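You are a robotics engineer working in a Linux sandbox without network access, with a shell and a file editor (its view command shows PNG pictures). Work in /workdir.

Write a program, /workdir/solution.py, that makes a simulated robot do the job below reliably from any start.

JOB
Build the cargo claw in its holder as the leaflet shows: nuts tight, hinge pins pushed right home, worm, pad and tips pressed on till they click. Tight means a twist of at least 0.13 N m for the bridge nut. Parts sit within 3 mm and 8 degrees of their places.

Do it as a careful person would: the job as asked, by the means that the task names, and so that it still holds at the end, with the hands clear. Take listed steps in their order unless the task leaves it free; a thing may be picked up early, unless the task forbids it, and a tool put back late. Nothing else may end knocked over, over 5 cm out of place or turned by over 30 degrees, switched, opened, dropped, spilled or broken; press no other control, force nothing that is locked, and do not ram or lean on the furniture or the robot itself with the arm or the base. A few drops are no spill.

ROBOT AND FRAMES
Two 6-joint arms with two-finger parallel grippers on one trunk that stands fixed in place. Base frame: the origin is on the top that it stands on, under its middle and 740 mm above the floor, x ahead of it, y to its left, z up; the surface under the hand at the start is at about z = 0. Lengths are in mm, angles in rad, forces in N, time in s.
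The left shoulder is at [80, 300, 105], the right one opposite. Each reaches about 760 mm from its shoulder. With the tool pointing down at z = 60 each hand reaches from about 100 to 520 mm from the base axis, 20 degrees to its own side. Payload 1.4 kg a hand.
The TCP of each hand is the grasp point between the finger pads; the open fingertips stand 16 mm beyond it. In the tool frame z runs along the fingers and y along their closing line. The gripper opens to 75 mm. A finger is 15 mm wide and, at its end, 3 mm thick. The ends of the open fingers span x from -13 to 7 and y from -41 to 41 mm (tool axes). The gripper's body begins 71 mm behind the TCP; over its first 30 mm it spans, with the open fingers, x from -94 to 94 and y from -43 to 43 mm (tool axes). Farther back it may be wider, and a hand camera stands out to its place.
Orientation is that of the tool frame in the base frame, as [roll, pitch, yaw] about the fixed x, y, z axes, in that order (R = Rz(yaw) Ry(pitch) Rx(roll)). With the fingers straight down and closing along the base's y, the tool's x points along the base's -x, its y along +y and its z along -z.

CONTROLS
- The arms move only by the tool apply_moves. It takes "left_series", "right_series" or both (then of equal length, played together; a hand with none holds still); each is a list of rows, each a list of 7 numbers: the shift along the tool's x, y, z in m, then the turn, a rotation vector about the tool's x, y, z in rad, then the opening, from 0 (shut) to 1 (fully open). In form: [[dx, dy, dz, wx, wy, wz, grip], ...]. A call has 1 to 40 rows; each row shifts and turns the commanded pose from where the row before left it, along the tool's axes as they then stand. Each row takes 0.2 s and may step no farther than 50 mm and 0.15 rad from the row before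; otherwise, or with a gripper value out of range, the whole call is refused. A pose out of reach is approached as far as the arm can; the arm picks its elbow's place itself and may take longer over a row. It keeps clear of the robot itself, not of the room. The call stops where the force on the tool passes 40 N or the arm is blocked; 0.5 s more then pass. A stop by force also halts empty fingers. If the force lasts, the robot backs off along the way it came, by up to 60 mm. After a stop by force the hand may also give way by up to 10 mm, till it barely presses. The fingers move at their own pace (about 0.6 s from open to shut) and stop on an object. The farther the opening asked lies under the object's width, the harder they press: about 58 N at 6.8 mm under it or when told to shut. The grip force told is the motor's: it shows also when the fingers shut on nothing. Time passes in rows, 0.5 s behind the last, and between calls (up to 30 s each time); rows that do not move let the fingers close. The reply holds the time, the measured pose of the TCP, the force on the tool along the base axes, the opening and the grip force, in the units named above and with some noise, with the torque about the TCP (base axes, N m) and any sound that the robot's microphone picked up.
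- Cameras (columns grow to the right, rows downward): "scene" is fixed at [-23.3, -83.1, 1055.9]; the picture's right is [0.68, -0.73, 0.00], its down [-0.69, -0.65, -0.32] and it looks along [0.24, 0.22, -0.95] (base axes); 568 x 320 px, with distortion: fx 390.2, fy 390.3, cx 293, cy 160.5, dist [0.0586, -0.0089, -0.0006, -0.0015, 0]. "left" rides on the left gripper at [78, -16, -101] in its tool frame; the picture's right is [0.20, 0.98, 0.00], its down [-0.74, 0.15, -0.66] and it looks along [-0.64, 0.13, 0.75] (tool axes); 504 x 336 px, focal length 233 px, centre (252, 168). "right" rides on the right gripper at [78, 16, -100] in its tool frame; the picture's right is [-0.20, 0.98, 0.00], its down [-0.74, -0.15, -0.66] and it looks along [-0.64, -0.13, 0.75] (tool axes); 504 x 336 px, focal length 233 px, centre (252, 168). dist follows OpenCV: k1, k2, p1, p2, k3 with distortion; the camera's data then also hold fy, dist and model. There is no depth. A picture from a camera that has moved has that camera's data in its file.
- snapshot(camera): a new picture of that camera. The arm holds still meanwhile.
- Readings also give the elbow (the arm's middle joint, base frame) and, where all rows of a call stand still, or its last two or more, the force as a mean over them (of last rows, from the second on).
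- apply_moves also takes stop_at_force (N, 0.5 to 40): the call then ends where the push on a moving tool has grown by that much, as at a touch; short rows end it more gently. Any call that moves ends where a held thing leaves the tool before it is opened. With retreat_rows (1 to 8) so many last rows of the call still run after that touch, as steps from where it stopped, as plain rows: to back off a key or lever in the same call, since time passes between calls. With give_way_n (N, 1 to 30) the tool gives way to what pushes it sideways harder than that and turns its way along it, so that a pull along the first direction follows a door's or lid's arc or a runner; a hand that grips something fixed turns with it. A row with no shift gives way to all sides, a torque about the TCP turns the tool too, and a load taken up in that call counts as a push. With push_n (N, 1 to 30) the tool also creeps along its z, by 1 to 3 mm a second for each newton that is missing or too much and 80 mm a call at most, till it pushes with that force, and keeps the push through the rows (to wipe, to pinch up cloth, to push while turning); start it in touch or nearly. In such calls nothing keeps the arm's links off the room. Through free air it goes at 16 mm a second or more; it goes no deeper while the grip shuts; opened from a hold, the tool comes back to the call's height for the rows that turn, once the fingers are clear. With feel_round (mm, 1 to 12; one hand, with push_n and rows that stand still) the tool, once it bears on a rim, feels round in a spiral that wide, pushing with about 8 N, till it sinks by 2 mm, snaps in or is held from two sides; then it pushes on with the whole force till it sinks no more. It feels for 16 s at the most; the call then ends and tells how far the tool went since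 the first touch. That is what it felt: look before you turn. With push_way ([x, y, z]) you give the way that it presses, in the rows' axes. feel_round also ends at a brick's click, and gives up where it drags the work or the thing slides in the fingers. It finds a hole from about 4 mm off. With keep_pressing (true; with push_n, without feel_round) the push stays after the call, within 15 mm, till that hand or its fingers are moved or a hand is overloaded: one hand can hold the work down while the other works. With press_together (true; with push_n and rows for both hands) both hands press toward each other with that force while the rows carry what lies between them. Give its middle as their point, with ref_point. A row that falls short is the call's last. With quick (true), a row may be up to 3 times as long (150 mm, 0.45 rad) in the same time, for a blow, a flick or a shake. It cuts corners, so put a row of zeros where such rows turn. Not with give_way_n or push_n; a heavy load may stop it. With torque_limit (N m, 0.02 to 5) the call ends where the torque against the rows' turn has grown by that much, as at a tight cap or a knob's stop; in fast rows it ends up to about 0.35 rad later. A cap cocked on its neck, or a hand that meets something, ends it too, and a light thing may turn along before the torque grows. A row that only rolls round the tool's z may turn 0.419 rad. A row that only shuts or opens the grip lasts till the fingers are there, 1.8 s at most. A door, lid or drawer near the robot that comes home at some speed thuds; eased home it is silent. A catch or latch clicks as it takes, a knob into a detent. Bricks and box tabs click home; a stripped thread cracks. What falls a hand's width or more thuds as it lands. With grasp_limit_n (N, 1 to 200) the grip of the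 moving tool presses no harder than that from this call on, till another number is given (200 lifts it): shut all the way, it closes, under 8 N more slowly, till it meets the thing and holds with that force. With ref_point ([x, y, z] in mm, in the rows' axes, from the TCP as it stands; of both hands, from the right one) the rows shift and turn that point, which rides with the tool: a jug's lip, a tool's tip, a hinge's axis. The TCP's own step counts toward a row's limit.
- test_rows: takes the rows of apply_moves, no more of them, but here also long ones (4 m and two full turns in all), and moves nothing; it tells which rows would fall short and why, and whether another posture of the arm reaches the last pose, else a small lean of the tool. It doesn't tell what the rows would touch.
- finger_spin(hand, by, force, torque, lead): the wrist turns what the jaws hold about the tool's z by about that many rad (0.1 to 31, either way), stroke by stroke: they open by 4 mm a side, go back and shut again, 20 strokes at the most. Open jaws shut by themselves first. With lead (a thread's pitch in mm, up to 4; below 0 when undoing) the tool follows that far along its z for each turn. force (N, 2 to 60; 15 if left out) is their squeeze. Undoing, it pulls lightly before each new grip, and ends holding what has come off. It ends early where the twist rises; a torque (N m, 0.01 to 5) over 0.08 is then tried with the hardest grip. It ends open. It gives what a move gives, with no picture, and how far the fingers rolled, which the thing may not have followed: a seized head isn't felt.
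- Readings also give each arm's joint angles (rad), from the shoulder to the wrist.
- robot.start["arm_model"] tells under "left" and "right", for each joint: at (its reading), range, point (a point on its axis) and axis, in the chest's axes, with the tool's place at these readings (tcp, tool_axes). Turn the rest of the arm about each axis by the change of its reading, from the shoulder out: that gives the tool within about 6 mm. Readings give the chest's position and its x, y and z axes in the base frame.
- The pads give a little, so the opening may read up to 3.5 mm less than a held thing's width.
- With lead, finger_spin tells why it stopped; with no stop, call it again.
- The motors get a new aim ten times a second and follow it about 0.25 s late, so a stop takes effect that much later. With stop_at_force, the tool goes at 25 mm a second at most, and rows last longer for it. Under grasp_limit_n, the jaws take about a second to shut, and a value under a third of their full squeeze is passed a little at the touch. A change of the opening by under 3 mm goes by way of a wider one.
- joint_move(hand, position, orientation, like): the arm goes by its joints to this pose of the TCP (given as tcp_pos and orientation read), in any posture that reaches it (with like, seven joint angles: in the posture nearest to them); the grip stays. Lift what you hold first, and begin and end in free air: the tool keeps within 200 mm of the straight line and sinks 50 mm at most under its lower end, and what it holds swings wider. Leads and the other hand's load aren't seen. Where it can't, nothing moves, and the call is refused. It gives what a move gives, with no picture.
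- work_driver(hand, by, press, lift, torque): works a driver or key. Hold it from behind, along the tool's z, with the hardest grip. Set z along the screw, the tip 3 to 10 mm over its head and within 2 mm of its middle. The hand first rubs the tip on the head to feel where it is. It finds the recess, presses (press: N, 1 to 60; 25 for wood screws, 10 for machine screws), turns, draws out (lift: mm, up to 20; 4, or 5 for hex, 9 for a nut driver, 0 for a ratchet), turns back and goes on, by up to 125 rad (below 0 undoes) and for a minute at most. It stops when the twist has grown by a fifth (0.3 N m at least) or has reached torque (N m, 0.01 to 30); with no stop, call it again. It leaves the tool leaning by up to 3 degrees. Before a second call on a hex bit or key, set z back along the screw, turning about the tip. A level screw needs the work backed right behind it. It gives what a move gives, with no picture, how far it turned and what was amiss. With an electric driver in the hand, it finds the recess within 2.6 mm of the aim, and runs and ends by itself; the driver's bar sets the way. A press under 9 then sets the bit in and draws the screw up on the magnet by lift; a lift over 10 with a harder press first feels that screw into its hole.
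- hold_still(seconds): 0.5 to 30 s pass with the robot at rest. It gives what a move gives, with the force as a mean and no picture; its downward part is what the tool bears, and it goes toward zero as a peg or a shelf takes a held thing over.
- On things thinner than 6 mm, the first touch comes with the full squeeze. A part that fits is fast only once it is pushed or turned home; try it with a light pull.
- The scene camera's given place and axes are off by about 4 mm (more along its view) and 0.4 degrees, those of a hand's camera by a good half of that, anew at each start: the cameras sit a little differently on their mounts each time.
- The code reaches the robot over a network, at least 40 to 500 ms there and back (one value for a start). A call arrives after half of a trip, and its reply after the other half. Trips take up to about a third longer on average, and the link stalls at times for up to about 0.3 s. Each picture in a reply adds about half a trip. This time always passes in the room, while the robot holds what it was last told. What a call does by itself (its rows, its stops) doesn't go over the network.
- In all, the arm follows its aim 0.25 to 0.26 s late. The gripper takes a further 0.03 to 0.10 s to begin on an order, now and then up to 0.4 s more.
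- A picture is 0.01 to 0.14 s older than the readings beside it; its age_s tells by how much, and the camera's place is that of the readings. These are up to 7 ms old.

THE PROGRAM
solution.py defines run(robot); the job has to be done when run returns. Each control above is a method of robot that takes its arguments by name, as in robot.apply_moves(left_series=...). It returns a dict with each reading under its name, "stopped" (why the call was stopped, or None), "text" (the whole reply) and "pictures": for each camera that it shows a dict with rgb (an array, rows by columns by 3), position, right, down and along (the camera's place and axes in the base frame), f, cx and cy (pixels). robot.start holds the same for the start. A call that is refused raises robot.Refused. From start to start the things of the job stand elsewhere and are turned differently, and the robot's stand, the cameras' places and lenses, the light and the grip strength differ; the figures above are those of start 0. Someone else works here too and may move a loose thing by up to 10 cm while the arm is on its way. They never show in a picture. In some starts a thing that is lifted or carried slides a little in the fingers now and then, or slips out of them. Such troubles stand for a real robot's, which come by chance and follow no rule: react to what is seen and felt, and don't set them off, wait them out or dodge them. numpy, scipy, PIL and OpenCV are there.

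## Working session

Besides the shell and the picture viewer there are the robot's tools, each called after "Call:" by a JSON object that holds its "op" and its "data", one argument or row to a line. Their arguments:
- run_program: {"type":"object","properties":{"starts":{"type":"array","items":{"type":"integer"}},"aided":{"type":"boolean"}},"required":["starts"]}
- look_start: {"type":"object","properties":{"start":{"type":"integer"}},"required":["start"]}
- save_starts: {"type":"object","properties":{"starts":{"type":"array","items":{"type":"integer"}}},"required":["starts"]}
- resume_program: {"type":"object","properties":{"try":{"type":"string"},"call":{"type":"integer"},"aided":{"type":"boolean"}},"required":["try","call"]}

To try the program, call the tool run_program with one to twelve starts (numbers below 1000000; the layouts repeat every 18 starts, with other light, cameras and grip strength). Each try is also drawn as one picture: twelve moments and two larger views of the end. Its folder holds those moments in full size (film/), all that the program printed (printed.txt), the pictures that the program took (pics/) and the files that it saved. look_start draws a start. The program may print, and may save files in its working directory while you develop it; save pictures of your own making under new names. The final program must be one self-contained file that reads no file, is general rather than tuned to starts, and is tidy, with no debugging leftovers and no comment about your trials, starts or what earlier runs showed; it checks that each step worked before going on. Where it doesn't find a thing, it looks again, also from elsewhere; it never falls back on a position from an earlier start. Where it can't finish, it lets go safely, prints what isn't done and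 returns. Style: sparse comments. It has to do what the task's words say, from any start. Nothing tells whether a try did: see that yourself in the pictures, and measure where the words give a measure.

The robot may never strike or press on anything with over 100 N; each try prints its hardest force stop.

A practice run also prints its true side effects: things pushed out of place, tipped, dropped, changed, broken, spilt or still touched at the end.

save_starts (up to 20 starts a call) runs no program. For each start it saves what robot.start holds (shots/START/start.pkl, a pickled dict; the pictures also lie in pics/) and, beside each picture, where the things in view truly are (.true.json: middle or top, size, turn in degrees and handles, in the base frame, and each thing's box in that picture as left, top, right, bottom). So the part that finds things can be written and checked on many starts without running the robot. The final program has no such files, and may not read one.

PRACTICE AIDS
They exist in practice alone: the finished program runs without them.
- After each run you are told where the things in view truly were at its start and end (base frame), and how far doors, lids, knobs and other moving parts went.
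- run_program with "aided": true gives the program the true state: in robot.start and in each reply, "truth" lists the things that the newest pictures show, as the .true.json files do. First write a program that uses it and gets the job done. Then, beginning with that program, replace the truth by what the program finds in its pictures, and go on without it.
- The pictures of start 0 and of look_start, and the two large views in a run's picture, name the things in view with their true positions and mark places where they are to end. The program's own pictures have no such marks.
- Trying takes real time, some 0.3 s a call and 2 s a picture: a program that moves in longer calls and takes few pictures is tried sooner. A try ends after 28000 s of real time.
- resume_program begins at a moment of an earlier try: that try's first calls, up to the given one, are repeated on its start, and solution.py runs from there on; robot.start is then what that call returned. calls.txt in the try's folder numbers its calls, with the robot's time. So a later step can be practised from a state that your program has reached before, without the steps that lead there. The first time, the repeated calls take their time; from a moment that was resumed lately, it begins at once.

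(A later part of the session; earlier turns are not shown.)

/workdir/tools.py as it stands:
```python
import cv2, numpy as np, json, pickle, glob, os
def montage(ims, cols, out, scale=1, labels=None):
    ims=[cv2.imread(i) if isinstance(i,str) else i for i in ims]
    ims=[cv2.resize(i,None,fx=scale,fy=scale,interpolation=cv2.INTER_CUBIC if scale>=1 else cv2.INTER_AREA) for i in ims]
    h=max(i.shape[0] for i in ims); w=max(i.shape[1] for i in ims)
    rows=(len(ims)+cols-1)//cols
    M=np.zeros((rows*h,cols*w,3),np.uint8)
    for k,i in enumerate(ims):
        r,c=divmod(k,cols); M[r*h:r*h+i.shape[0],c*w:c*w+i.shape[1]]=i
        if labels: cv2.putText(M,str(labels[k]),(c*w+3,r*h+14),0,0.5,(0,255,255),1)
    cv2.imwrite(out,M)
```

```bash
cd /workdir && cat src/j_hand.py src/k_job.py drive.py lg
```

```text
# ---------------------------------------------------------------- picking and placing

BIASES = ((0, 0), (0, 0), (0, 0), (1, 0), (-1, 0), (0, 1), (0, -1), (2, 0), (-2, 0))


class Handler(Planner):
    """Takes parts up and brings them into their seats."""

    def go(self, arm, goal, speed, rest=1, opening=None):
        """Moves along a straight line."""
        path = arm.line(goal)
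        if arm.link.room(path).min() < -0.03 or not arm.follow(path, speed, opening, rest):
            raise Setback("the hand did not get through")

    def slide(self, part, mm, deg):
        """Covariance of a slide between the jaws, which goes mostly downward."""
        A, down = adjoint(inv(part.local()) @ shift(*PINCH)), np.r_[part.parent.tool()[2, :3] * [1, 0, 1], 0, 0, 0]
        cov = A @ (spread([0.6 * mm, 0.15 * mm, 0.6 * mm], [0.4 * deg, deg, 0.4 * deg]) + np.outer(down, down) * mm ** 2) @ A.T
        if part.kind.round:
            cov[5] = cov[:, 5] = 0
        return cov

    def forget(self, part):
        self.lost = part.centre()
        if part.seat:
            part.seat.part = None
        if part in self.things:
            self.things.remove(part)

    def check_grip(self, arm):
        if arm.held and arm.width < arm.held.width - 5.5:
            part, arm.held = arm.held, None
            self.forget(part)
            raise Setback(f"the {part.kind.name} slipped out")

    def gauge(self, view):
        """Measures the holder and what is built on it."""
        fits = []
        for thing in [self.holder] + [t for t in self.things if isinstance(t.parent, Thing)]:
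            if view.sees(thing, 1):
                fits.append((thing, view.measure(thing, surprise=4.5)))
        return fits

    def sight(self, arm, seat=None):
        """Measures the held part, which may have slid, and what its seat belongs to."""
        self.check_grip(arm)
        view, part, tries = View(arm, self.things), arm.held, []
        for k, (mm, deg) in enumerate(((0.12, 0.3), (2, 5), (5, 12))):
            cov = self.slide(part, mm, deg)
            fit = view.fit(part, cov)
            tries.append((fit.score * fit.alike - 0.04 * k - 0.03 * max(fit.surprise - 2.5, 0), cov, fit))
            if tries[-1][0] > part.score - 0.07:
                break
        _, cov, fit = max(tries, key=lambda one: one[0])
        fit.good = fit.alike and fit.score > 0.4
        if fit.good:
            self.belief.loosen(part.block, cov)
            view.take(fit)
            part.score = fit.score
        fits = self.gauge(view) if seat else []
        show(view, [(part, fit)] + fits)  #dev
        if fit is not tries[0][2]: log("    slid", fit.change * [1, 1, 1, 57, 57, 57], [round(t[2].score, 2) for t in tries])  #dev
        return fit.good

    def approach(self, move, opening):
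        """Brings the open jaws round a part."""
        arm, part = move.arm, move.part
        goal, planned = lambda: part.pose() @ move.hold, part.centre()
        self.travel(arm, arm.joints_for(moved(goal(), move.out)), opening)
        arm.wait(1, opening)
        view = self.look(arm)
        self.gauge(view)
        fit = view.measure(part) if part in self.things else None
        if fit: show(view, [(part, fit)])  #dev
        if not fit or not fit.good:
            if not part.seat:
                self.forget(part)
                view.study()
            raise Setback(f"the {part.kind.name} is not where it was")
        way = arm.line(goal(), moved(goal(), move.out))
        if norm(part.centre() - planned) > 8 or not self.terrain(arm, part).around(arm, way, hand_points(opening - 2)[::2]).all():
            raise Setback(f"the {part.kind.name} has to be reached another way")
        arm.settle(moved(goal(), move.out), PINCH, 1.8, 4, unit(move.out), 3, 3)
        self.go(arm, moved(goal(), 2 * unit(move.out)), 50, 2)
        for _ in range(3):
            view = View(arm, self.things)
            fit = view.measure(part)
            show(view, [(part, fit)])  #dev
            if not fit.good:
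                self.go(arm, moved(arm.tool(), move.out), 60)
                raise Setback(f"the {part.kind.name} was lost from sight")
            before = arm.q
            if arm.settle(goal(), PINCH, 1.0, 1.0, deg=2.0, tries=3) and before is arm.q:
                break

    def grasp(self, move):
        arm, part, opening = move.arm, move.part, move.width + WIDE
        self.approach(move, opening)
        error = untwist(inv(arm.tool() @ shift(*PINCH)) @ part.pose() @ move.hold @ shift(*PINCH))
        arm.shut()
        log("  closed", error * [1, 1, 1, 57, 57, 57], arm.width, arm.squeeze, arm.force)  #dev
        if not -5 < arm.width - move.width < 2:
            arm.wait(3, max(opening, arm.width + WIDE))
            self.go(arm, moved(arm.tool(), move.out), 60)
            raise Setback(f"the jaws missed the {part.kind.name}")
        part.put(arm, shift(*PINCH) @ twist(error * [1, 0, 1, 0, 1, 0]) @ shift(*-PINCH) @ inv(move.hold), 1e-8 * np.eye(6))
        part.width, part.score, arm.held = move.width, 0.65, part
        if part.seat:
            part.seat.part = part.seat = None
        ray = np.r_[unit(apply(inv(part.local()) @ arm.lens, np.zeros(3)) - part.middle), 0, 0, 0]
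        self.belief.loosen(part.block, self.slide(part, 0.7, 1.5) + np.outer(ray, ray))
        self.sight(arm)

    def pick(self, move):
        arm, lift = move.arm, self.lift(move.part)
        self.grasp(move)
        self.go(arm, moved(arm.tool(), lift), 45, 2)
        self.sight(arm)

    def target(self, part, seat, turn, back):
        """The tool's pose that has the held part so far back from its seat."""
        return moved(seat.pose() @ turn, -back * seat.way()) @ inv(part.local())

    def offset(self, part, seat):
        """How far the part's nose has yet to go, and how far it is off the line."""
        d = apply(seat.pose(), seat.nose) - apply(part.pose(), seat.nose)
        return d @ seat.way(), (d @ seat.way()) * seat.way() - d

    def learn_contact(self, part, seat, direction, mm):
        """Takes in that a touch has the part's nose so far from its place along a direction."""
        (W, G), nose = part.place(), apply(part.pose(), seat.nose)
        h = direction @ np.c_[np.eye(3), -skew(nose)] @ (G - seat.parent.place()[1])
        self.belief.learn(h, mm - direction @ (nose - apply(seat.pose(), seat.nose)), 0.45)

    def stance_for(self, arm, seat, terrain):
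        part = arm.held
        return self.stances(arm, terrain, part.kind, seat.pose(), seat.turns, inv(part.local())[None], part.width + LOOSE - 2,
                            -seat.way() * (seat.entry + HOVER), 0.02)[0]

    def carry(self, arm, seat):
        """Brings the held part before its seat. Returns the stance for it."""
        part, terrain = arm.held, self.terrain(arm)
        stance = self.stance_for(arm, seat, terrain)
        if np.isinf(stance.cost):
            raise Setback(f"the {part.kind.name} cannot be seated as it is held")
        backs = seat.entry + HOVER + np.arange(0, 50, 5)
        Q = arm.joints_for(np.array([self.target(part, seat, stance.turn, back) for back in backs]))
        Q = Q[np.cumprod(arm.link.room(Q) > 0.01) > 0]
        clear = terrain.around(arm, Q, self.load_points(arm, arm.width))
        k = np.argmax(np.minimum(clear, 10) * np.cumprod(terrain.around(arm, Q, hand_points(arm.width)) > 0))
        log("  carry", "%.1f" % stance.cost, Q[k], clear, stance.out)  #dev
        self.travel(arm, Q[k])
        arm.wait()
        if not self.sight(arm, seat) and not self.sight(arm, seat):
            raise Setback(f"the {part.kind.name} cannot be made out in the hand")
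        arm.settle(self.target(part, seat, stance.turn, backs[k]), apply(part.local(), seat.nose), 1.5, 4, seat.way(), 3, 3)
        return stance

    def align(self, arm, seat, turn, back, bias=0):
        part = arm.held
        if abs(self.offset(part, seat)[0] - back) > 3:
            self.go(arm, moved(self.target(part, seat, turn, back + 1), bias), 35, 2)
        for _ in range(5):
            self.sight(arm, seat)
            before, goal = arm.q, moved(self.target(part, seat, turn, back), bias)
            log("  align", self.offset(part, seat), np.degrees(rotvec(goal[:3, :3] @ arm.tool()[:3, :3].T)))  #dev
            if arm.settle(goal, apply(part.local(), seat.nose), 0.5, 1.5, seat.way(), 1.5, 4) and before is arm.q:
                break

    def shove(self, arm, seat, newtons):
        """Presses the held part along its way. Returns how far it has yet to go."""
        part = arm.held
        arm.push(newtons * seat.way(), apply(part.local(), seat.nose))
        self.check_grip(arm)
        log("  shove", newtons, self.offset(part, seat), arm.force, arm.clicks)  #dev
        return self.offset(part, seat)[0]

    def drive(self, arm, seat, clicks):
        """Takes an entered part all the way home. Tells whether it got there."""
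        part = arm.held
        while (left := self.offset(part, seat)[0]) > (1 if seat.sinks else 3) and arm.clicks == clicks:
            self.go(arm, moved(arm.tool(), seat.way() * min(left, 6)), 25)
            log("  drive", self.offset(part, seat), arm.force)  #dev
            if left - self.offset(part, seat)[0] < 1.5:
                break
        for newtons in seat.presses:
            if not (seat.clicks and arm.clicks > clicks):
                self.shove(arm, seat, newtons)
        if seat.clicks:
            return arm.clicks > clicks
        self.belief.loosen(part.block, self.slide(part, 0.7, 1))
        self.sight(arm, seat)
        log("  home", self.offset(part, seat))  #dev
        return self.offset(part, seat)[0] < min(3.5, seat.entry - 2.5)

    def insert(self, arm, seat, turn):
        """Gets the held part into its seat, by sight and then by feel."""
        part, clicks = arm.held, arm.clicks
        entered = lambda: self.offset(part, seat)[0] < seat.entry - 2.9 or arm.clicks > clicks
        blind = seat.pose()[:3, 3] - arm.camera()[0][:3, 3]
        blind = unit(blind - seat.way() * (blind @ seat.way()))
        for k, (along, aside) in enumerate(BIASES):
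            self.align(arm, seat, turn, seat.entry + 3, along * blind + aside * np.cross(blind, seat.way()) + TEST_BIAS(k) * blind)
            left, off = self.offset(part, seat)
            log("  aligned", k, left, off, "blind %.2f" % (off @ blind), arm.force)  #dev
            self.go(arm, moved(arm.tool(), seat.way() * (left - seat.entry + 2.5)), 15, 2)
            log("  went", self.offset(part, seat), arm.force)  #dev
            if not entered():
                self.shove(arm, seat, 3.5)
            if not entered() and part.kind not in (SERVO, FINGER) and k != 1:
                arm.feel(seat.way(), 4, 9)
                log("  felt", self.offset(part, seat), arm.force, arm.clicks)  #dev
                self.belief.loosen(part.block, self.slide(part, 0.7, 2))
                self.sight(arm, seat)
                log("  in?", self.offset(part, seat))  #dev
            if not entered():
                self.belief.loosen(part.block, self.slide(part, 0.7, 1))
                self.sight(arm, seat)
                self.learn_contact(part, seat, -seat.way(), seat.entry - 0.3)
                log("  rim", self.offset(part, seat), "blind %.2f" % (self.offset(part, seat)[1] @ blind))  #dev
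            elif self.drive(arm, seat, clicks):
                return
            arm.relax()
            self.go(arm, moved(arm.tool(), seat.way() * (self.offset(part, seat)[0] - seat.entry - 5)), 30)
        raise Setback(f"the {part.kind.name} does not go in")

    def set_down(self, arm, seat, turn):
        self.align(arm, seat, turn, 4)
        self.go(arm, moved(arm.tool(), -UP * self.offset(arm.held, seat)[0]), 15, 2)
        self.shove(arm, seat, 2)

    def release(self, arm, seat, stance):
        """Lets go of a seated part, and looks whether it stays."""
        part = arm.held
        arm.relax()
        W = part.pose()
        arm.wait(2, part.width + LOOSE)
        arm.held = None
        if seat.parent:
            part.put(seat.parent, moved(seat.T, -seat.sinks * UP) @ stance.turn, spread(0.4, [1, 1, 0.01 if part.kind.round else 1]))
            seat.part, part.seat = part, seat
        else:
            T = moved(seat.T @ stance.turn, (W - seat.T)[:3, 3] * [1, 1, 0])
            part.put(None, T, lying(part.kind, T, 2, 3))
        self.go(arm, moved(arm.tool(), stance.out), 50, 2)
        view = View(arm, self.things)
        fits = [(self.holder, view.measure(self.holder))] if view.sees(self.holder, 1) else []
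        way = np.r_[part.pose()[:3, :3].T @ seat.way(), 0, 0, 0]
        self.belief.loosen(part.block, np.outer(way, way) * 2.0 ** 2 * bool(seat.parent))
        fits.append((part, view.measure(part)))
        show(view, fits[::-1])  #dev
        log("  released", part.kind.name, fits[-1][1].good, self.belief.x[part.block] * [1, 1, 1, 57, 57, 57], tell(self, part))  #dev

    def place(self, arm, seat):
        stance = self.carry(arm, seat)
        if seat.parent:
            self.insert(arm, seat, stance.turn)
        else:
            self.set_down(arm, seat, stance.turn)
        self.release(arm, seat, stance)
# ---------------------------------------------------------------- the job

NUT_HOME, PITCH, TIGHT = 88.3, 0.8, 0.19
SNAP = (5, 8, 12, 17, 23)


class Job(Handler):
    def __init__(self, robot):
        super().__init__(robot)
        self.shunned, self.lost, self.seats = [], None, {}

    def find(self, kind):
        if self.lost is not None:
            self.look_round(self.lost * [1, 1, 0], (280, 330), done=lambda: len(self.all(kind)) >= kind.count)
        for _ in range(2):
            if not self.search(self.holder.centre() if self.lost is None else self.lost, lambda: len(self.all(kind)) >= kind.count):
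                self.seen[:] = False
        self.lost = None
        if not self.loose(kind):
            raise Setback(f"no {kind.name} was found")

    def transfer(self, move):
        log("MOVE %.0f" % self.robot.clock, move.seat.kind.name, move.arm.name, "%.1f" % move.cost, move.part.centre().round(), "->", move.seat.pose()[:3, 3].round(), "lean %.0f" % angle(move.hold[:3, 2], -UP), apply(move.hold, PINCH), move.out)  #dev
        # A grip that fails stays on this list.
        self.shunned.append((move.arm.name, move.part.pose() @ move.hold, 6))
        self.pick(move)
        self.shunned.pop()
        self.place(move.arm, move.seat)

    def put_down(self, arm):
        """Stands the held part on bare table."""
        self.check_grip(arm)
        terrain = self.terrain(arm)
        spots = sum(self.spots(arm.held.kind), [])
        self.place(arm, min(spots, key=lambda spot: self.stance_for(arm, spot, terrain).cost + norm(spot.T[:3, 3] - arm.tool()[:3, 3]) / 100))

    def attempt(self, step, tries):
        """Repeats a step until it tells that it is done, with free hands for each new try."""
        for _ in range(tries):
            try:
                for arm in self.arms:
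                    if arm.held:
                        self.put_down(arm)
                if step():
                    return
            except Setback as setback:
                log("SETBACK", setback)  #dev
                self.trouble = setback
        raise self.trouble

    def fill_one(self, seats):
        empty, kind = [seat for seat in seats if not seat.part], seats[0].kind
        self.find(kind)
        parts = self.loose(kind)
        part, seat = self.next_pair(parts, empty) if len(empty) > 1 else (parts[0], empty[0])
        move = self.plan(part, seat)
        if move.cost > 12 and (detour := self.relay(part, seat)).cost < move.cost:
            self.transfer(detour)
            move = self.plan(part, seat)
        if move is NO_MOVE:
            raise Setback(f"the {kind.name} cannot be reached")
        self.transfer(move)
        return True

    def fill(self, seats):
        seats = self.seats.setdefault(seats[0].kind.name, seats)
        while not all(seat.part for seat in seats):
            self.attempt(lambda: self.fill_one(seats), 6)
            checkpoint(self)  #dev
        return [seat.part for seat in seats]

    def widest_sweep(self, nut):
        """The move that takes hold of a nut on its stud, and the turns that the hand can make from there."""
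        turns, choices = frame(spin(2, rad(np.arange(0, -720, -6)))), []
        points, home = hand_points(NUT.widths[0] + 10)[::2], moved(nut.pose(), UP * (NUT_HOME - nut.local()[2, 3]))
        for arm in self.hands:
            terrain = self.terrain(arm, nut)
            for grip, cost in zip(NUT.grips, NUT.costs):
                ease = np.max([self.ease(arm, terrain, moved(home @ turns @ grip, UP * rise), points) for rise in (0, 25)], 0)
                for _, run in itertools.groupby(range(len(turns)), lambda k: ease[k] < 3):
                    run = list(run)[1:-1]
                    if len(run) > 5 and ease[run[0]] < 3:
                        move = Move(40 / len(run) + cost + ease[run].mean() / 2, arm, nut, None, turns[run[0]] @ grip, NUT.widths[0], 20 * UP)
                        choices.append((move, turns[:len(run)]))
        if not choices:
            raise Setback("the nut cannot be reached")
        return min(choices, key=lambda choice: choice[0].cost)

    def tighten(self, nut):
        """Runs a nut down, stroke by stroke with a light grip, and draws it tight with a firm one."""
        move, turns = self.widest_sweep(nut)
        arm, opening, along = move.arm, move.width + 10, np.diag([0, 0, 1, 0, 0, 0])
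        log("TIGHTEN %.0f" % self.robot.clock, arm.name, "lean %.0f" % angle(move.hold[:3, 2], -UP), 6 * len(turns))  #dev
        self.approach(move, opening)
        tight = False
        for _ in range(2000 // len(turns)):
            left = nut.local()[2, 3] - NUT_HOME
            arm.shut(15 if left > 1.4 else 200)
            arm.sweep(nut.pose() @ turns @ move.hold, -2.5 * UP, PINCH)
            tight = left < 1.4 and arm.moment[2] > TIGHT
            log("  stroke %.0f" % self.robot.clock, "%.2f" % left, arm.moment, arm.force, arm.width, arm.squeeze, tell(self, nut))  #dev
            arm.relax()
            arm.wait(2, opening)
            arm.sweep(nut.pose() @ turns[::-1] @ move.hold, 0 * UP, PINCH)
            if tight:
                break
            self.belief.loosen(nut.block, along * 0.4 ** 2)
            view = View(arm, self.things)
            show(view, self.gauge(view)[::-1])  #dev
            arm.settle(nut.pose() @ move.hold, PINCH, 1.2, 1.5, deg=2.5, tries=2)
        self.go(arm, moved(arm.tool(), move.out), 50)
        nut.tight = tight
        checkpoint(self)  #dev
        return tight

    def build(self):
        holder = self.holder
        servo, = self.fill([Seat(SERVO, holder, shift(z=26.65), 8, (), sinks=12)])
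        worm, = self.fill([Seat(WORM, servo, shift(z=37.5), 6.5, SNAP, True)])
        self.fill([Seat(BUSH, worm, shift(z=21.1), 10.9)])
        bridge, = self.fill([Seat(BRIDGE, holder, shift(z=77), 21.65)])
        for nut in self.fill([Seat(NUT, holder, shift(x, 0, 93), 5.65) for x in (-STUD, STUD)]):
            if not getattr(nut, "tight", 0):  #dev
                self.attempt(lambda: self.tighten(nut), 3)
        self.fill([Seat(PAD, bridge, shift(z=11.5), 6.5, SNAP, True)])
        fingers = self.fill([Seat(FINGER, holder, clevis @ shift(HINGE[0], 0, 51.6), 22) for clevis in CLEVISES])
        rolls = np.array([turn @ turn_x(deg) for turn in PIN.turns for deg in (0, -4, 4, -6.5, 6.5)])
        self.fill([Seat(PIN, holder, clevis @ shift(HINGE[0], -12.9, HINGE[2]) @ turn_z(90), 22.5, (5, 10, 15),
                        way=(1, 0, 0), nose=(22.5, 0, 0), turns=rolls) for clevis in CLEVISES])
        self.fill([Seat(TIP, finger, shift(5, 0, 91), 10, SNAP, True) for finger in fingers])
import sys; sys.path.insert(0,'/workdir')
from lib import *
import traceback
def run(robot):
    robot=Spy(robot); b=Job(robot); pickle.dump(robot.start,open('start.pkl','wb')); spy_views(b)
    try:
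        b.wake(); b.survey(); dump(b)
        log('SURVEY',robot.clock,[a.name for a in b.hands],b.ends,{k.name:len(b.all(k)) for k in PARTS if len(b.all(k))!=k.count},truth_error(b,[t for r in RECORD for t in r['truth'] or []]))
        b.build()
    except Exception: log(traceback.format_exc()[-600:], [notes(a.text) for a in b.arms])
    log('END',robot.clock,len(RECORD),time.process_time())
    pickle.dump(RECORD,open('rec.pkl','wb')); dump(b,'end.pkl')
#!/bin/bash
# lg run from [n] [extra-exclude]
f=$(ls -d runs/$1)/log.txt
sed -n "/$2/,\$p" $f | grep -v -E "^search|^  align \(|^    #|^  travel${4:+|$4}" | sed -E "s/np.float64//g; s/array//g; s/([0-9]\.[0-9])[0-9]+/\1/g; s/[][(),']/ /g; s/ +/ /g; s/-0\. /0 /g" | cut -c1-${W:-170} | head -${3:-60}
```

```bash
cd /workdir && cat lib.py; for s in 13 0 5 7; do echo == $s; grep -E "^MOVE|^SETBACK|^TIGHTEN|^END|^SURVEY" runs/015_start$s/log.txt | sed -E "s/np.float64//g; s/array//g; s/([0-9]\.[0-9])[0-9]+/\1/g; s/[][(),']/ /g; s/ +/ /g" | cut -c1-100; done
```

```text
import glob,os,sys,pickle,time
sys.path.insert(0,'/workdir')
for _f in sorted(glob.glob('/workdir/src/*.py')): exec(compile(open(_f).read(),_f,'exec'))
from tools import montage
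np.set_printoptions(precision=2,suppress=True,linewidth=170)
def draw(pic,lines,k=3,win=None,gam=0.7):
    im=pic.rgb[:,:,::-1]
    if win is None: win=(0,0,504,336)
    x0,y0,w,h=win
    M=np.array([[k,0,-k*x0+(k-1)/2],[0,k,-k*y0+(k-1)/2]],float)
    o=cv2.warpAffine(im,M,(int(w*k),int(h*k)),flags=cv2.INTER_CUBIC); o=(255*np.clip(o/230.,0,1)**gam).astype(np.uint8)
    for uv,c in lines:
        for i,p in enumerate(uv):
            q=M@[p[0],p[1],1]
            if abs(q).max()>1e4: continue
            cc=c if isinstance(c,tuple) else ((0,200,0) if c[i]>0.3 else (0,0,255))
            cv2.circle(o,(int(q[0]*8),int(q[1]*8)),8,cc,-1,cv2.LINE_AA,3)
    return o
def fituv(f): return (f.line.pic.project(apply(f.T,f.line.X)),f.w)
class Fake:
    def __init__(s,n): s.start=pickle.load(open(f'/workdir/shots/{n}/start.pkl','rb'))
DOWN=np.diag([-1,1,-1.])
def lean(a,t,p=(0,0,0),roll=0): return frame((turn_z(a)@turn_y(-t)@turn_z(roll))[:3,:3]@DOWN,p)
def which(robot):
    p=robot.start['pictures']['scene']['position']
    return int(np.argmin([np.linalg.norm(pickle.load(open(f'/workdir/shots/{s}/start.pkl','rb'))['pictures']['scene']['position']-p) for s in range(18)]))
def notes(t): return [l for l in t.split('\n') if l.strip() and not any(l.startswith(k) for k in ('clock','left_','right_','chest')) and 'allow a turn' not in l and l!='taken' and not l.startswith('stops so far')]
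LOG=open('log.txt','w') if 'runs' in os.getcwd() else sys.stdout
def log(*a): print(*a,file=LOG,flush=True)
RECORD=[]
class Spy:
    "wraps the robot: keeps the last truth"
    def __init__(s,robot): s.r=robot; s.start=robot.start; s.Refused=robot.Refused; s.truth=robot.start.get('truth'); s.clock=0; s.calls=0
    def __getattr__(s,k):
        f=getattr(s.r,k)
        def g(*a,**kw):
            r=f(*a,**kw); s.calls+=1; s.last=r; s.clock=r.get('clock',s.clock)
            if k=='snapshot': s.truth=r.get('truth')
            return r
        return g
def record(v,b,**kw):
    A=v.arm; os.makedirs('mine',exist_ok=True); j=os.path.abspath('mine/%03d.png'%len(RECORD)); cv2.imwrite(j,v.pic.rgb[:,:,::-1],[cv2.IMWRITE_PNG_COMPRESSION,1])
    RECORD.append(dict(h=A.name,png=j,f=v.pic.f,c=v.pic.centre+0.5,q=[a.q.copy() for a in b.arms],way=A.way.copy(),w=[a.width for a in b.arms],truth=b.robot.truth,C=A.camera()[0],**kw))
def replay(b,r):
    for a,q,w in zip(b.arms,r['q'],r['w']): a.note(a.link.pose(q)); a.width=w
    A=b.arms[r['h']=='right']; A.way=r['way'].copy()
    return A,Picture(dict(rgb=rgb_of(r),f=r['f'],cx=r['c'][0],cy=r['c'][1]))
def refine(builder,P,obs,fixed=(),iters=4,psig=3.0,wide=2.0,verbose=True):
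    """obs: list of dict(pic,T,T0,cov,others). joint fit of parameters and poses"""
    keys=[k for k in P if k not in fixed]; P=dict(P); P0=dict(P)
    for it in range(iters):
        sh=Shape(builder(P)); dV=[]
        for k in keys:
            Q=dict(P); Q[k]+=0.01; dV.append((np.vstack([V for V,_ in builder(Q)])-sh.V)/0.01)
        dV=np.array(dV); A=np.eye(len(keys))/psig**2; b=np.array([(P0[k]-P[k]) for k in keys])/psig**2; sc=[]
        for o in obs:
            f=Fit(o['pic'],sh,o['T0'],o['cov'],o.get('others',()),o['T'],(wide if it<iters-2 else 1.2,),step=o.get('step',2.5))
            o['T']=f.T; o['fit']=f; l=f.line; sc.append(f.score)
            if f.count<6: continue
            r,w,J=l.match(f.T,wide*0.7 if it<iters-2 else 0.8)
            e=sh.ends[l.edge]; dX=dV[:,e[:,0]]*(1-l.t)[None,:,None]+dV[:,e[:,1]]*l.t[None,:,None]
            K=np.einsum('knj,nj->nk',dX,J[:,:3]); pr=inv(o['cov'])
            Hjj=J.T@(J*w[:,None])+pr; Hjk=J.T@(K*w[:,None]); gj=J.T@(w*r)-pr@untwist(inv(o['T0'])@f.T)
            A+=K.T@(K*w[:,None])-Hjk.T@np.linalg.solve(Hjj,Hjk); b+=K.T@(w*r)-Hjk.T@np.linalg.solve(Hjj,gj)
        d=np.linalg.solve(A,b)
        for k,x in zip(keys,d): P[k]+=x
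    sd=np.sqrt(np.diag(inv(A)))
    if verbose: print('score',np.mean(sc).round(3),', '.join('%s=%.2f'%(k,P[k])+('?' if s>0.25 else '') for k,s in zip(keys,sd)))
    return P
def G(p): return type('o',(),p)
SH={'bearing bridge':'bridge','bridge nut':'nut','bronze bush':'bush','claw servo':'servo','hinge pin':'pin','palm pad':'pad','rubber tip':'tip','toothed finger':'finger','worm gear':'worm'}
def tpose(t):
    "pose of my model from a truth entry (upright things)"
    n=SH[t['name']]; c=t['centre']; y=t['yaw']; T=shift(c[0],c[1],t['foot_top_z'][0])
    if n=='servo': return T@turn_z(y+90)@shift(0,-10.1)
    if n=='finger': return T@turn_z(y)@shift(1.3)
    if n=='bridge': return T@turn_z(y+90)
    if n=='pin': return shift(*c)@turn_z(y+90)@shift(1)
    return T@turn_z(y)
class Rec:
    def __init__(s,d): s.start=pickle.load(open(d+'/start.pkl','rb')); s.rec=pickle.load(open(d+'/rec.pkl','rb'))
    def truths(s):
        T={}
        for r in s.rec:
            for t in r['truth'] or []:
                if t['name'] in SH: T[(t['name'],tuple(t['centre']))]=t
        return [T[k] for k in sorted(T)]
DBG=[]
def spy_views(b):
    "record every view"
    old=View.__init__
    def init(v,arm,things,pic=None):
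        old(v,arm,things,pic)
        if pic is None: record(v,b,tag=sys._getframe(1).f_code.co_name,clock=b.robot.clock)
    View.__init__=init
def truth_error(b,TR):
    o=[]
    for th in b.things:
        m=[t for t in TR if SH.get(t['name'])==th.kind.name and norm(tpose(t)[:3,3]-th.pose()[:3,3])<25]
        if m:
            e=tpose(m[0])[:3,3]-th.pose()[:3,3]; dy=0 if th.kind.round else wrap(yaw_of(tpose(m[0]))-yaw_of(th.pose()),360/len(th.kind.turns) if th.kind is not PIN else 360)
            if norm(e)>3.5 or abs(dy)>4: o.append('%s e%.0f y%.0f'%(th.kind.name,norm(e),dy))
        else: o.append('%s@%s/%.0f'%(th.kind.name,th.pose()[:2,3].round().astype(int),yaw_of(th.pose())))
    return ' '.join(o)
def dump(b,name='bench.pkl'):
    r=b.robot; b.robot=None
    for a in b.arms: a.robot=None
    class P(pickle.Pickler):
        def persistent_id(s,o):
            if isinstance(o,Kind): return ('k',o.name)
            if isinstance(o,Shape):
                for k in KINDS.values():
                    if k.shape is o: return ('s',k.name)
    P(open(name,'wb')).dump(b); b.robot=r
    for a in b.arms: a.robot=r
def undump(name,robot=None):
    class U(pickle.Unpickler):
        def persistent_load(s,p): return KINDS[p[1]] if p[0]=='k' else KINDS[p[1]].shape
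    b=U(open(name,'rb')).load(); b.robot=robot
    for a in b.arms: a.robot=robot
    return b
KINDS={k.name:k for k in PARTS+[HOLDER,RACK]}
SHOWN=[0]
def show(view,fits):
    "log the fits of a view and keep a picture of them"
    SHOWN[0]+=1; n=len(RECORD)-1
    log('    #%d'%n,' '.join('%s:%.2f/%.1f%s'%(t.kind.name,f.score,f.surprise,'' if f.good else '!') for t,f in fits), (untwist(inv(shift(*PINCH))@fits[0][0].local())[:3] if isinstance(fits[0][0].parent,Arm) else ''))
    if RECORD: RECORD[-1]['fits']=[(t.kind.name,f.T,f.good,f.line.pic.project(apply(f.T,f.line.X)).astype(np.float32),getattr(f,'w',np.zeros(len(f.line))).astype(np.float32)) for t,f in fits]; RECORD[-1]['items']=[(t.kind.name,inv(view.arm.camera()[0])@t.pose()) for t in view.things]; RECORD[-1]['lens']=view.arm.lens_pose()
def tell(b,part):
    m=[t for t in getattr(b.robot,'truth',None) or [] if SH.get(t['name'])==part.kind.name and norm(t['centre']-part.centre())<25]
    return [{k:t[k] for k in ('centre','yaw','foot_top_z')} for t in m]
def checkpoint(b):
    if 'runs' in os.getcwd():
        n=b.robot.calls; dump(b,'bench%d.pkl'%n); log('CHECKPOINT',n,b.robot.clock,'cpu %.0f'%time.process_time()); pickle.dump(RECORD,open('rec.pkl','wb'))

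def rgb_of(r): return cv2.imread(r['png'])[:,:,::-1].copy() if isinstance(r['png'],str) else cv2.imdecode(r['png'],1)
def pic_of(r): return Picture(dict(rgb=rgb_of(r),f=r['f'],cx=r['c'][0],cy=r['c'][1]))
def resume(robot,path):
    "continue from a checkpoint pickle"
    robot=Spy(robot); b=undump('/workdir/runs/'+path,robot); robot.calls=int(re.findall(r'\d+',path)[-1]); robot.clock=robot.start['clock']; spy_views(b)
    b.__dict__.setdefault('shunned',[])
    for a in b.arms:
        if not hasattr(a,'flex'): a.flex,a.strain=b.belief.add(0,a.FLEX/2),np.zeros(6)
    return b
BIAS=[0]
def TEST_BIAS(k): return BIAS[0]*(k==0)
== 13
SURVEY 85.5 right left -495.0 515.0 {} holder@ 322 32 /0 tip@ 518 -236 /50 tip@ 435 -174 /6 tip@ 316
MOVE 86 servo left 5.9 196. 68. 22. -> 322. 32. 27. lean 40 0. 5. 34. 0. 0. 27.0 
SETBACK the servo is not where it was
MOVE 93 servo left 6.7 199. 66. 22. -> 322. 32. 27. lean 25 0. 10.1 38.8 0. 0. 21.9 
MOVE 202 worm left 3.0 423. -110. 16. -> 324. 32. 51. lean 30 -0. 0. 13. 0. 0. 35.9 
MOVE 359 bush left 4.0 230. -82. 5. -> 320. 32. 76. lean 10 0. -0. 9.5 0. 0. 16.4 
MOVE 411 bridge right 4.5 577. -188. 9. -> 322. 32. 77. lean 25 0. 0. 9.8 0. 0. 24.9 
MOVE 483 nut right 2.7 246. -265. 7. -> 295. 32. 93. lean 20 0. -0. 12. 0. 0. 18.5 
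MOVE 544 nut right 2.6 372. -227. 7. -> 349. 32. 93. lean 20 -0. 0. 12. 0. 0. 18.5 
TIGHTEN 685 left lean 5 210
TIGHTEN 953 left lean 20 150
MOVE 1271 pad left 4.0 326. -221. 8. -> 322. 33. 89. lean 35 0. -0. 10. 0. 0. 23.0 
MOVE 1340 finger left 8.2 369. 358. 60. -> 125. 5. 0. lean 10 11. 0. 42. 0. 0. 74.9 
SETBACK the finger cannot be reached
SETBACK the finger cannot be reached
SETBACK the finger cannot be reached
MOVE 1407 finger left 8.8 127. 6. 51. -> 125. -115. 0. lean 15 11. 0. 42. 0. 0. 75.1 
SETBACK the finger cannot be reached
MOVE 1488 finger left 7.1 353. 303. 60. -> 225. -215. 0. lean 35 9. 0. 82. 0. 0. 36.0 
SETBACK the finger cannot be reached
SETBACK the finger cannot be reached
END 1571.3 215 127.5
== 0
SURVEY 172.7 right left -495.0 545.0 {} rack@ 370 346 /166 finger e7 y1 finger e7 y1 finger e7 y1 fi
MOVE 173 servo left 6.2 155. 45. 22. -> 325. 125. 27. lean 25 0. 10.1 38.8 0. 0. 21.9 
SETBACK the servo does not go in
MOVE 542 servo left 6.2 383. -4. 22. -> 325. 126. 27. lean 25 0. 10.1 38.8 0. 0. 21.9 
MOVE 792 worm left 2.5 204. -109. 16. -> 327. 126. 51. lean 15 0. 0. 13. 0. 0. 35.1 
MOVE 935 bush left 4.1 268. 26. 5. -> 328. 126. 71. lean 0 0. 0. 9.5 0. 0. 15.5 
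MOVE 1285 bridge right 7.9 121. -180. 9. -> 325. 126. 77. lean 35 0. 0. 9.8 0. 0. 25.2 
SETBACK the hand did not get through
MOVE 1308 bridge right 8.5 123. -179. 9. -> 325. 126. 77. lean 20 0. 0. 9.8 0. 0. 24.0 
MOVE 1383 nut right 2.8 265. -81. 7. -> 352. 127. 93. lean 30 -0. -0. 12. 0. 0. 18.9 
MOVE 1458 nut right 2.7 322. -157. 7. -> 298. 127. 93. lean 25 0. 0. 12. 0. 0. 18.7 
TIGHTEN 1529 left lean 0 228
TIGHTEN 2859 left lean 5 228
TIGHTEN 3122 left lean 10 222
MOVE 3396 pad right 4.5 246. -322. 8. -> 326. 126. 89. lean 25 0. 0. 10. 0. 0. 22.7 
MOVE 3479 finger left 6.7 389. 432. 60. -> 125. 5. 0. lean 0 17. 0. 51. 0. 0. 65.0 
MOVE 3574 finger left 2.6 131. 1. 50. -> 293. 159. 52. lean 15 11. 0. 42. 0. 0. 75.1 
MOVE 3644 finger left 3.5 348. 262. 60. -> 293. 94. 52. lean 0 17. 0. 51. 0. 0. 65.1 
MOVE 3749 finger left 2.9 362. 319. 60. -> 359. 159. 52. lean 20 17. 0. 51. 0. 0. 66.4 
MOVE 3824 finger left 2.3 375. 376. 60. -> 358. 94. 52. lean 20 17. 0. 51. 0. 0. 66.4 
MOVE 3941 pin left 7.1 227. 319. 6. -> 185. -75. 6. lean 20 -14. 0. 3.8 0. 0. 18.0 
MOVE 4019 pin left 3.4 187. -75. 6. -> 368. 150. 64. lean 0 -21. 0. 3.8 0. 0. 17.2 
MOVE 4169 pin left 7.0 138. 205. 6. -> 125. 5. 6. lean 5 -14. 0. 3.8 0. 0. 17.6 
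SETBACK the hand did not get through
MOVE 4190 pin left 7.7 138. 205. 6. -> 125. 5. 6. lean 5 -14. 0. 3.8 0. 0. 17.6 
SETBACK the hand did not get through
MOVE 4204 pin left 6.2 138. 205. 6. -> 185. -75. 6. lean 5 -18. 0. 3.8 0. 0. 17.4 
SETBACK the hand did not get through
MOVE 4219 pin left 6.8 138. 205. 6. -> 185. -75. 6. lean 15 -14. 0. 3.8 0. 0. 17.9 
MOVE 4292 pin left 2.0 185. -70. 6. -> 303. 169. 64. lean 5 -18. 0. 3.8 0. 0. 17.6 
SETBACK the pin does not go in
SETBACK the pin cannot be seated as it is held
SETBACK the pin cannot be seated as it is held
END 4699.7 551 219.8
== 5
SURVEY 98.1 right left -635.0 555.0 {} holder@ 327 -16 /0 rack@ 378 283 /3 tip@ 470 -368 /50 tip@ 55
MOVE 98 servo left 5.9 322. -146. 22. -> 327. -16. 27. lean 45 0. 5. 34. 0. 0. 27.0 
SETBACK the servo is not where it was
MOVE 114 servo left 7.2 324. -146. 22. -> 327. -16. 27. lean 25 0. 10. 34. 0. 0. 26.7 
SETBACK the servo does not go in
MOVE 445 servo left 5.6 374. 125. 22. -> 327. -16. 27. lean 45 0. 5. 34. 0. 0. 27.0 
MOVE 507 worm right 3.0 264. -362. 16. -> 327. -16. 53. lean 15 0. 0. 13. 0. 0. 35.1 
MOVE 574 bush right 3.7 242. -288. 5. -> 327. -16. 75. lean 10 0. 0. 9.5 0. 0. 16.4 
MOVE 631 bridge right 4.0 144. -86. 9. -> 327. -16. 77. lean 5 0. 0. 9.8 0. 0. 23.6 
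MOVE 691 nut right 2.5 338. -286. 7. -> 299. -16. 93. lean 15 0. 0. 12. 0. 0. 18.2 
MOVE 741 nut right 2.5 474. -216. 7. -> 353. -16. 93. lean 25 0. 0. 12. 0. 0. 18.7 
TIGHTEN 804 right lean 5 228
TIGHTEN 1499 right lean 5 222
MOVE 1775 pad right 3.6 330. -451. 8. -> 327. -16. 89. lean 20 -0. 0. 10. 0. 0. 22.4 
MOVE 1838 finger left 6.0 381. 196. 60. -> 125. -35. 0. lean 5 11. 0. 42. 0. 0. 74.5 
SETBACK the finger cannot be reached
MOVE 1898 finger left 5.8 378. 254. 60. -> 165. -155. 0. lean 25 11. 0. 42. 0. 0. 75.7 
SETBACK the finger cannot be reached
MOVE 1982 finger left 5.4 375. 312. 60. -> 205. 165. 0. lean 10 11. 0. 42. 0. 0. 74.9 
SETBACK the finger cannot be reached
SETBACK the finger cannot be reached
MOVE 2069 finger right 4.5 124. -35. 50. -> 359. 16. 52. lean 15 15. 0. 71. 0. 0. 46.1 
SETBACK the hand did not get through
MOVE 2247 finger left 3.9 205. 165. 50. -> 294. 16. 52. lean 10 11. 0. 42. 0. 0. 74.8 
SETBACK the finger cannot be reached
SETBACK the finger cannot be reached
SETBACK the finger cannot be reached
SETBACK the finger cannot be reached
SETBACK the finger cannot be reached
SETBACK the arm was stopped on its way
END 6633.8 721 1916.2
== 7
SURVEY 77.3 right left -615.0 430 {} holder@ 330 -65 /-1 worm e4 y0 bush e6 y0 rack@ 369 186 /19 pin
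MOVE 77 servo right 6.2 324. -208. 22. -> 330. -65. 27. lean 25 0. 10.1 38.8 0. 0. 21.9 
MOVE 179 worm right 2.6 185. -148. 16. -> 330. -65. 52. lean 15 0. 0. 13. 0. 0. 35.1 
MOVE 231 bush right 3.6 198. 22. 5. -> 330. -65. 74. lean 10 0. 0. 9.5 0. 0. 16.4 
SETBACK the arm was stopped on its way
SETBACK the bush slipped out
SETBACK no bush was found
SETBACK no bush was found
SETBACK no bush was found
SETBACK no bush was found
END 2046.7 349 206.4
```

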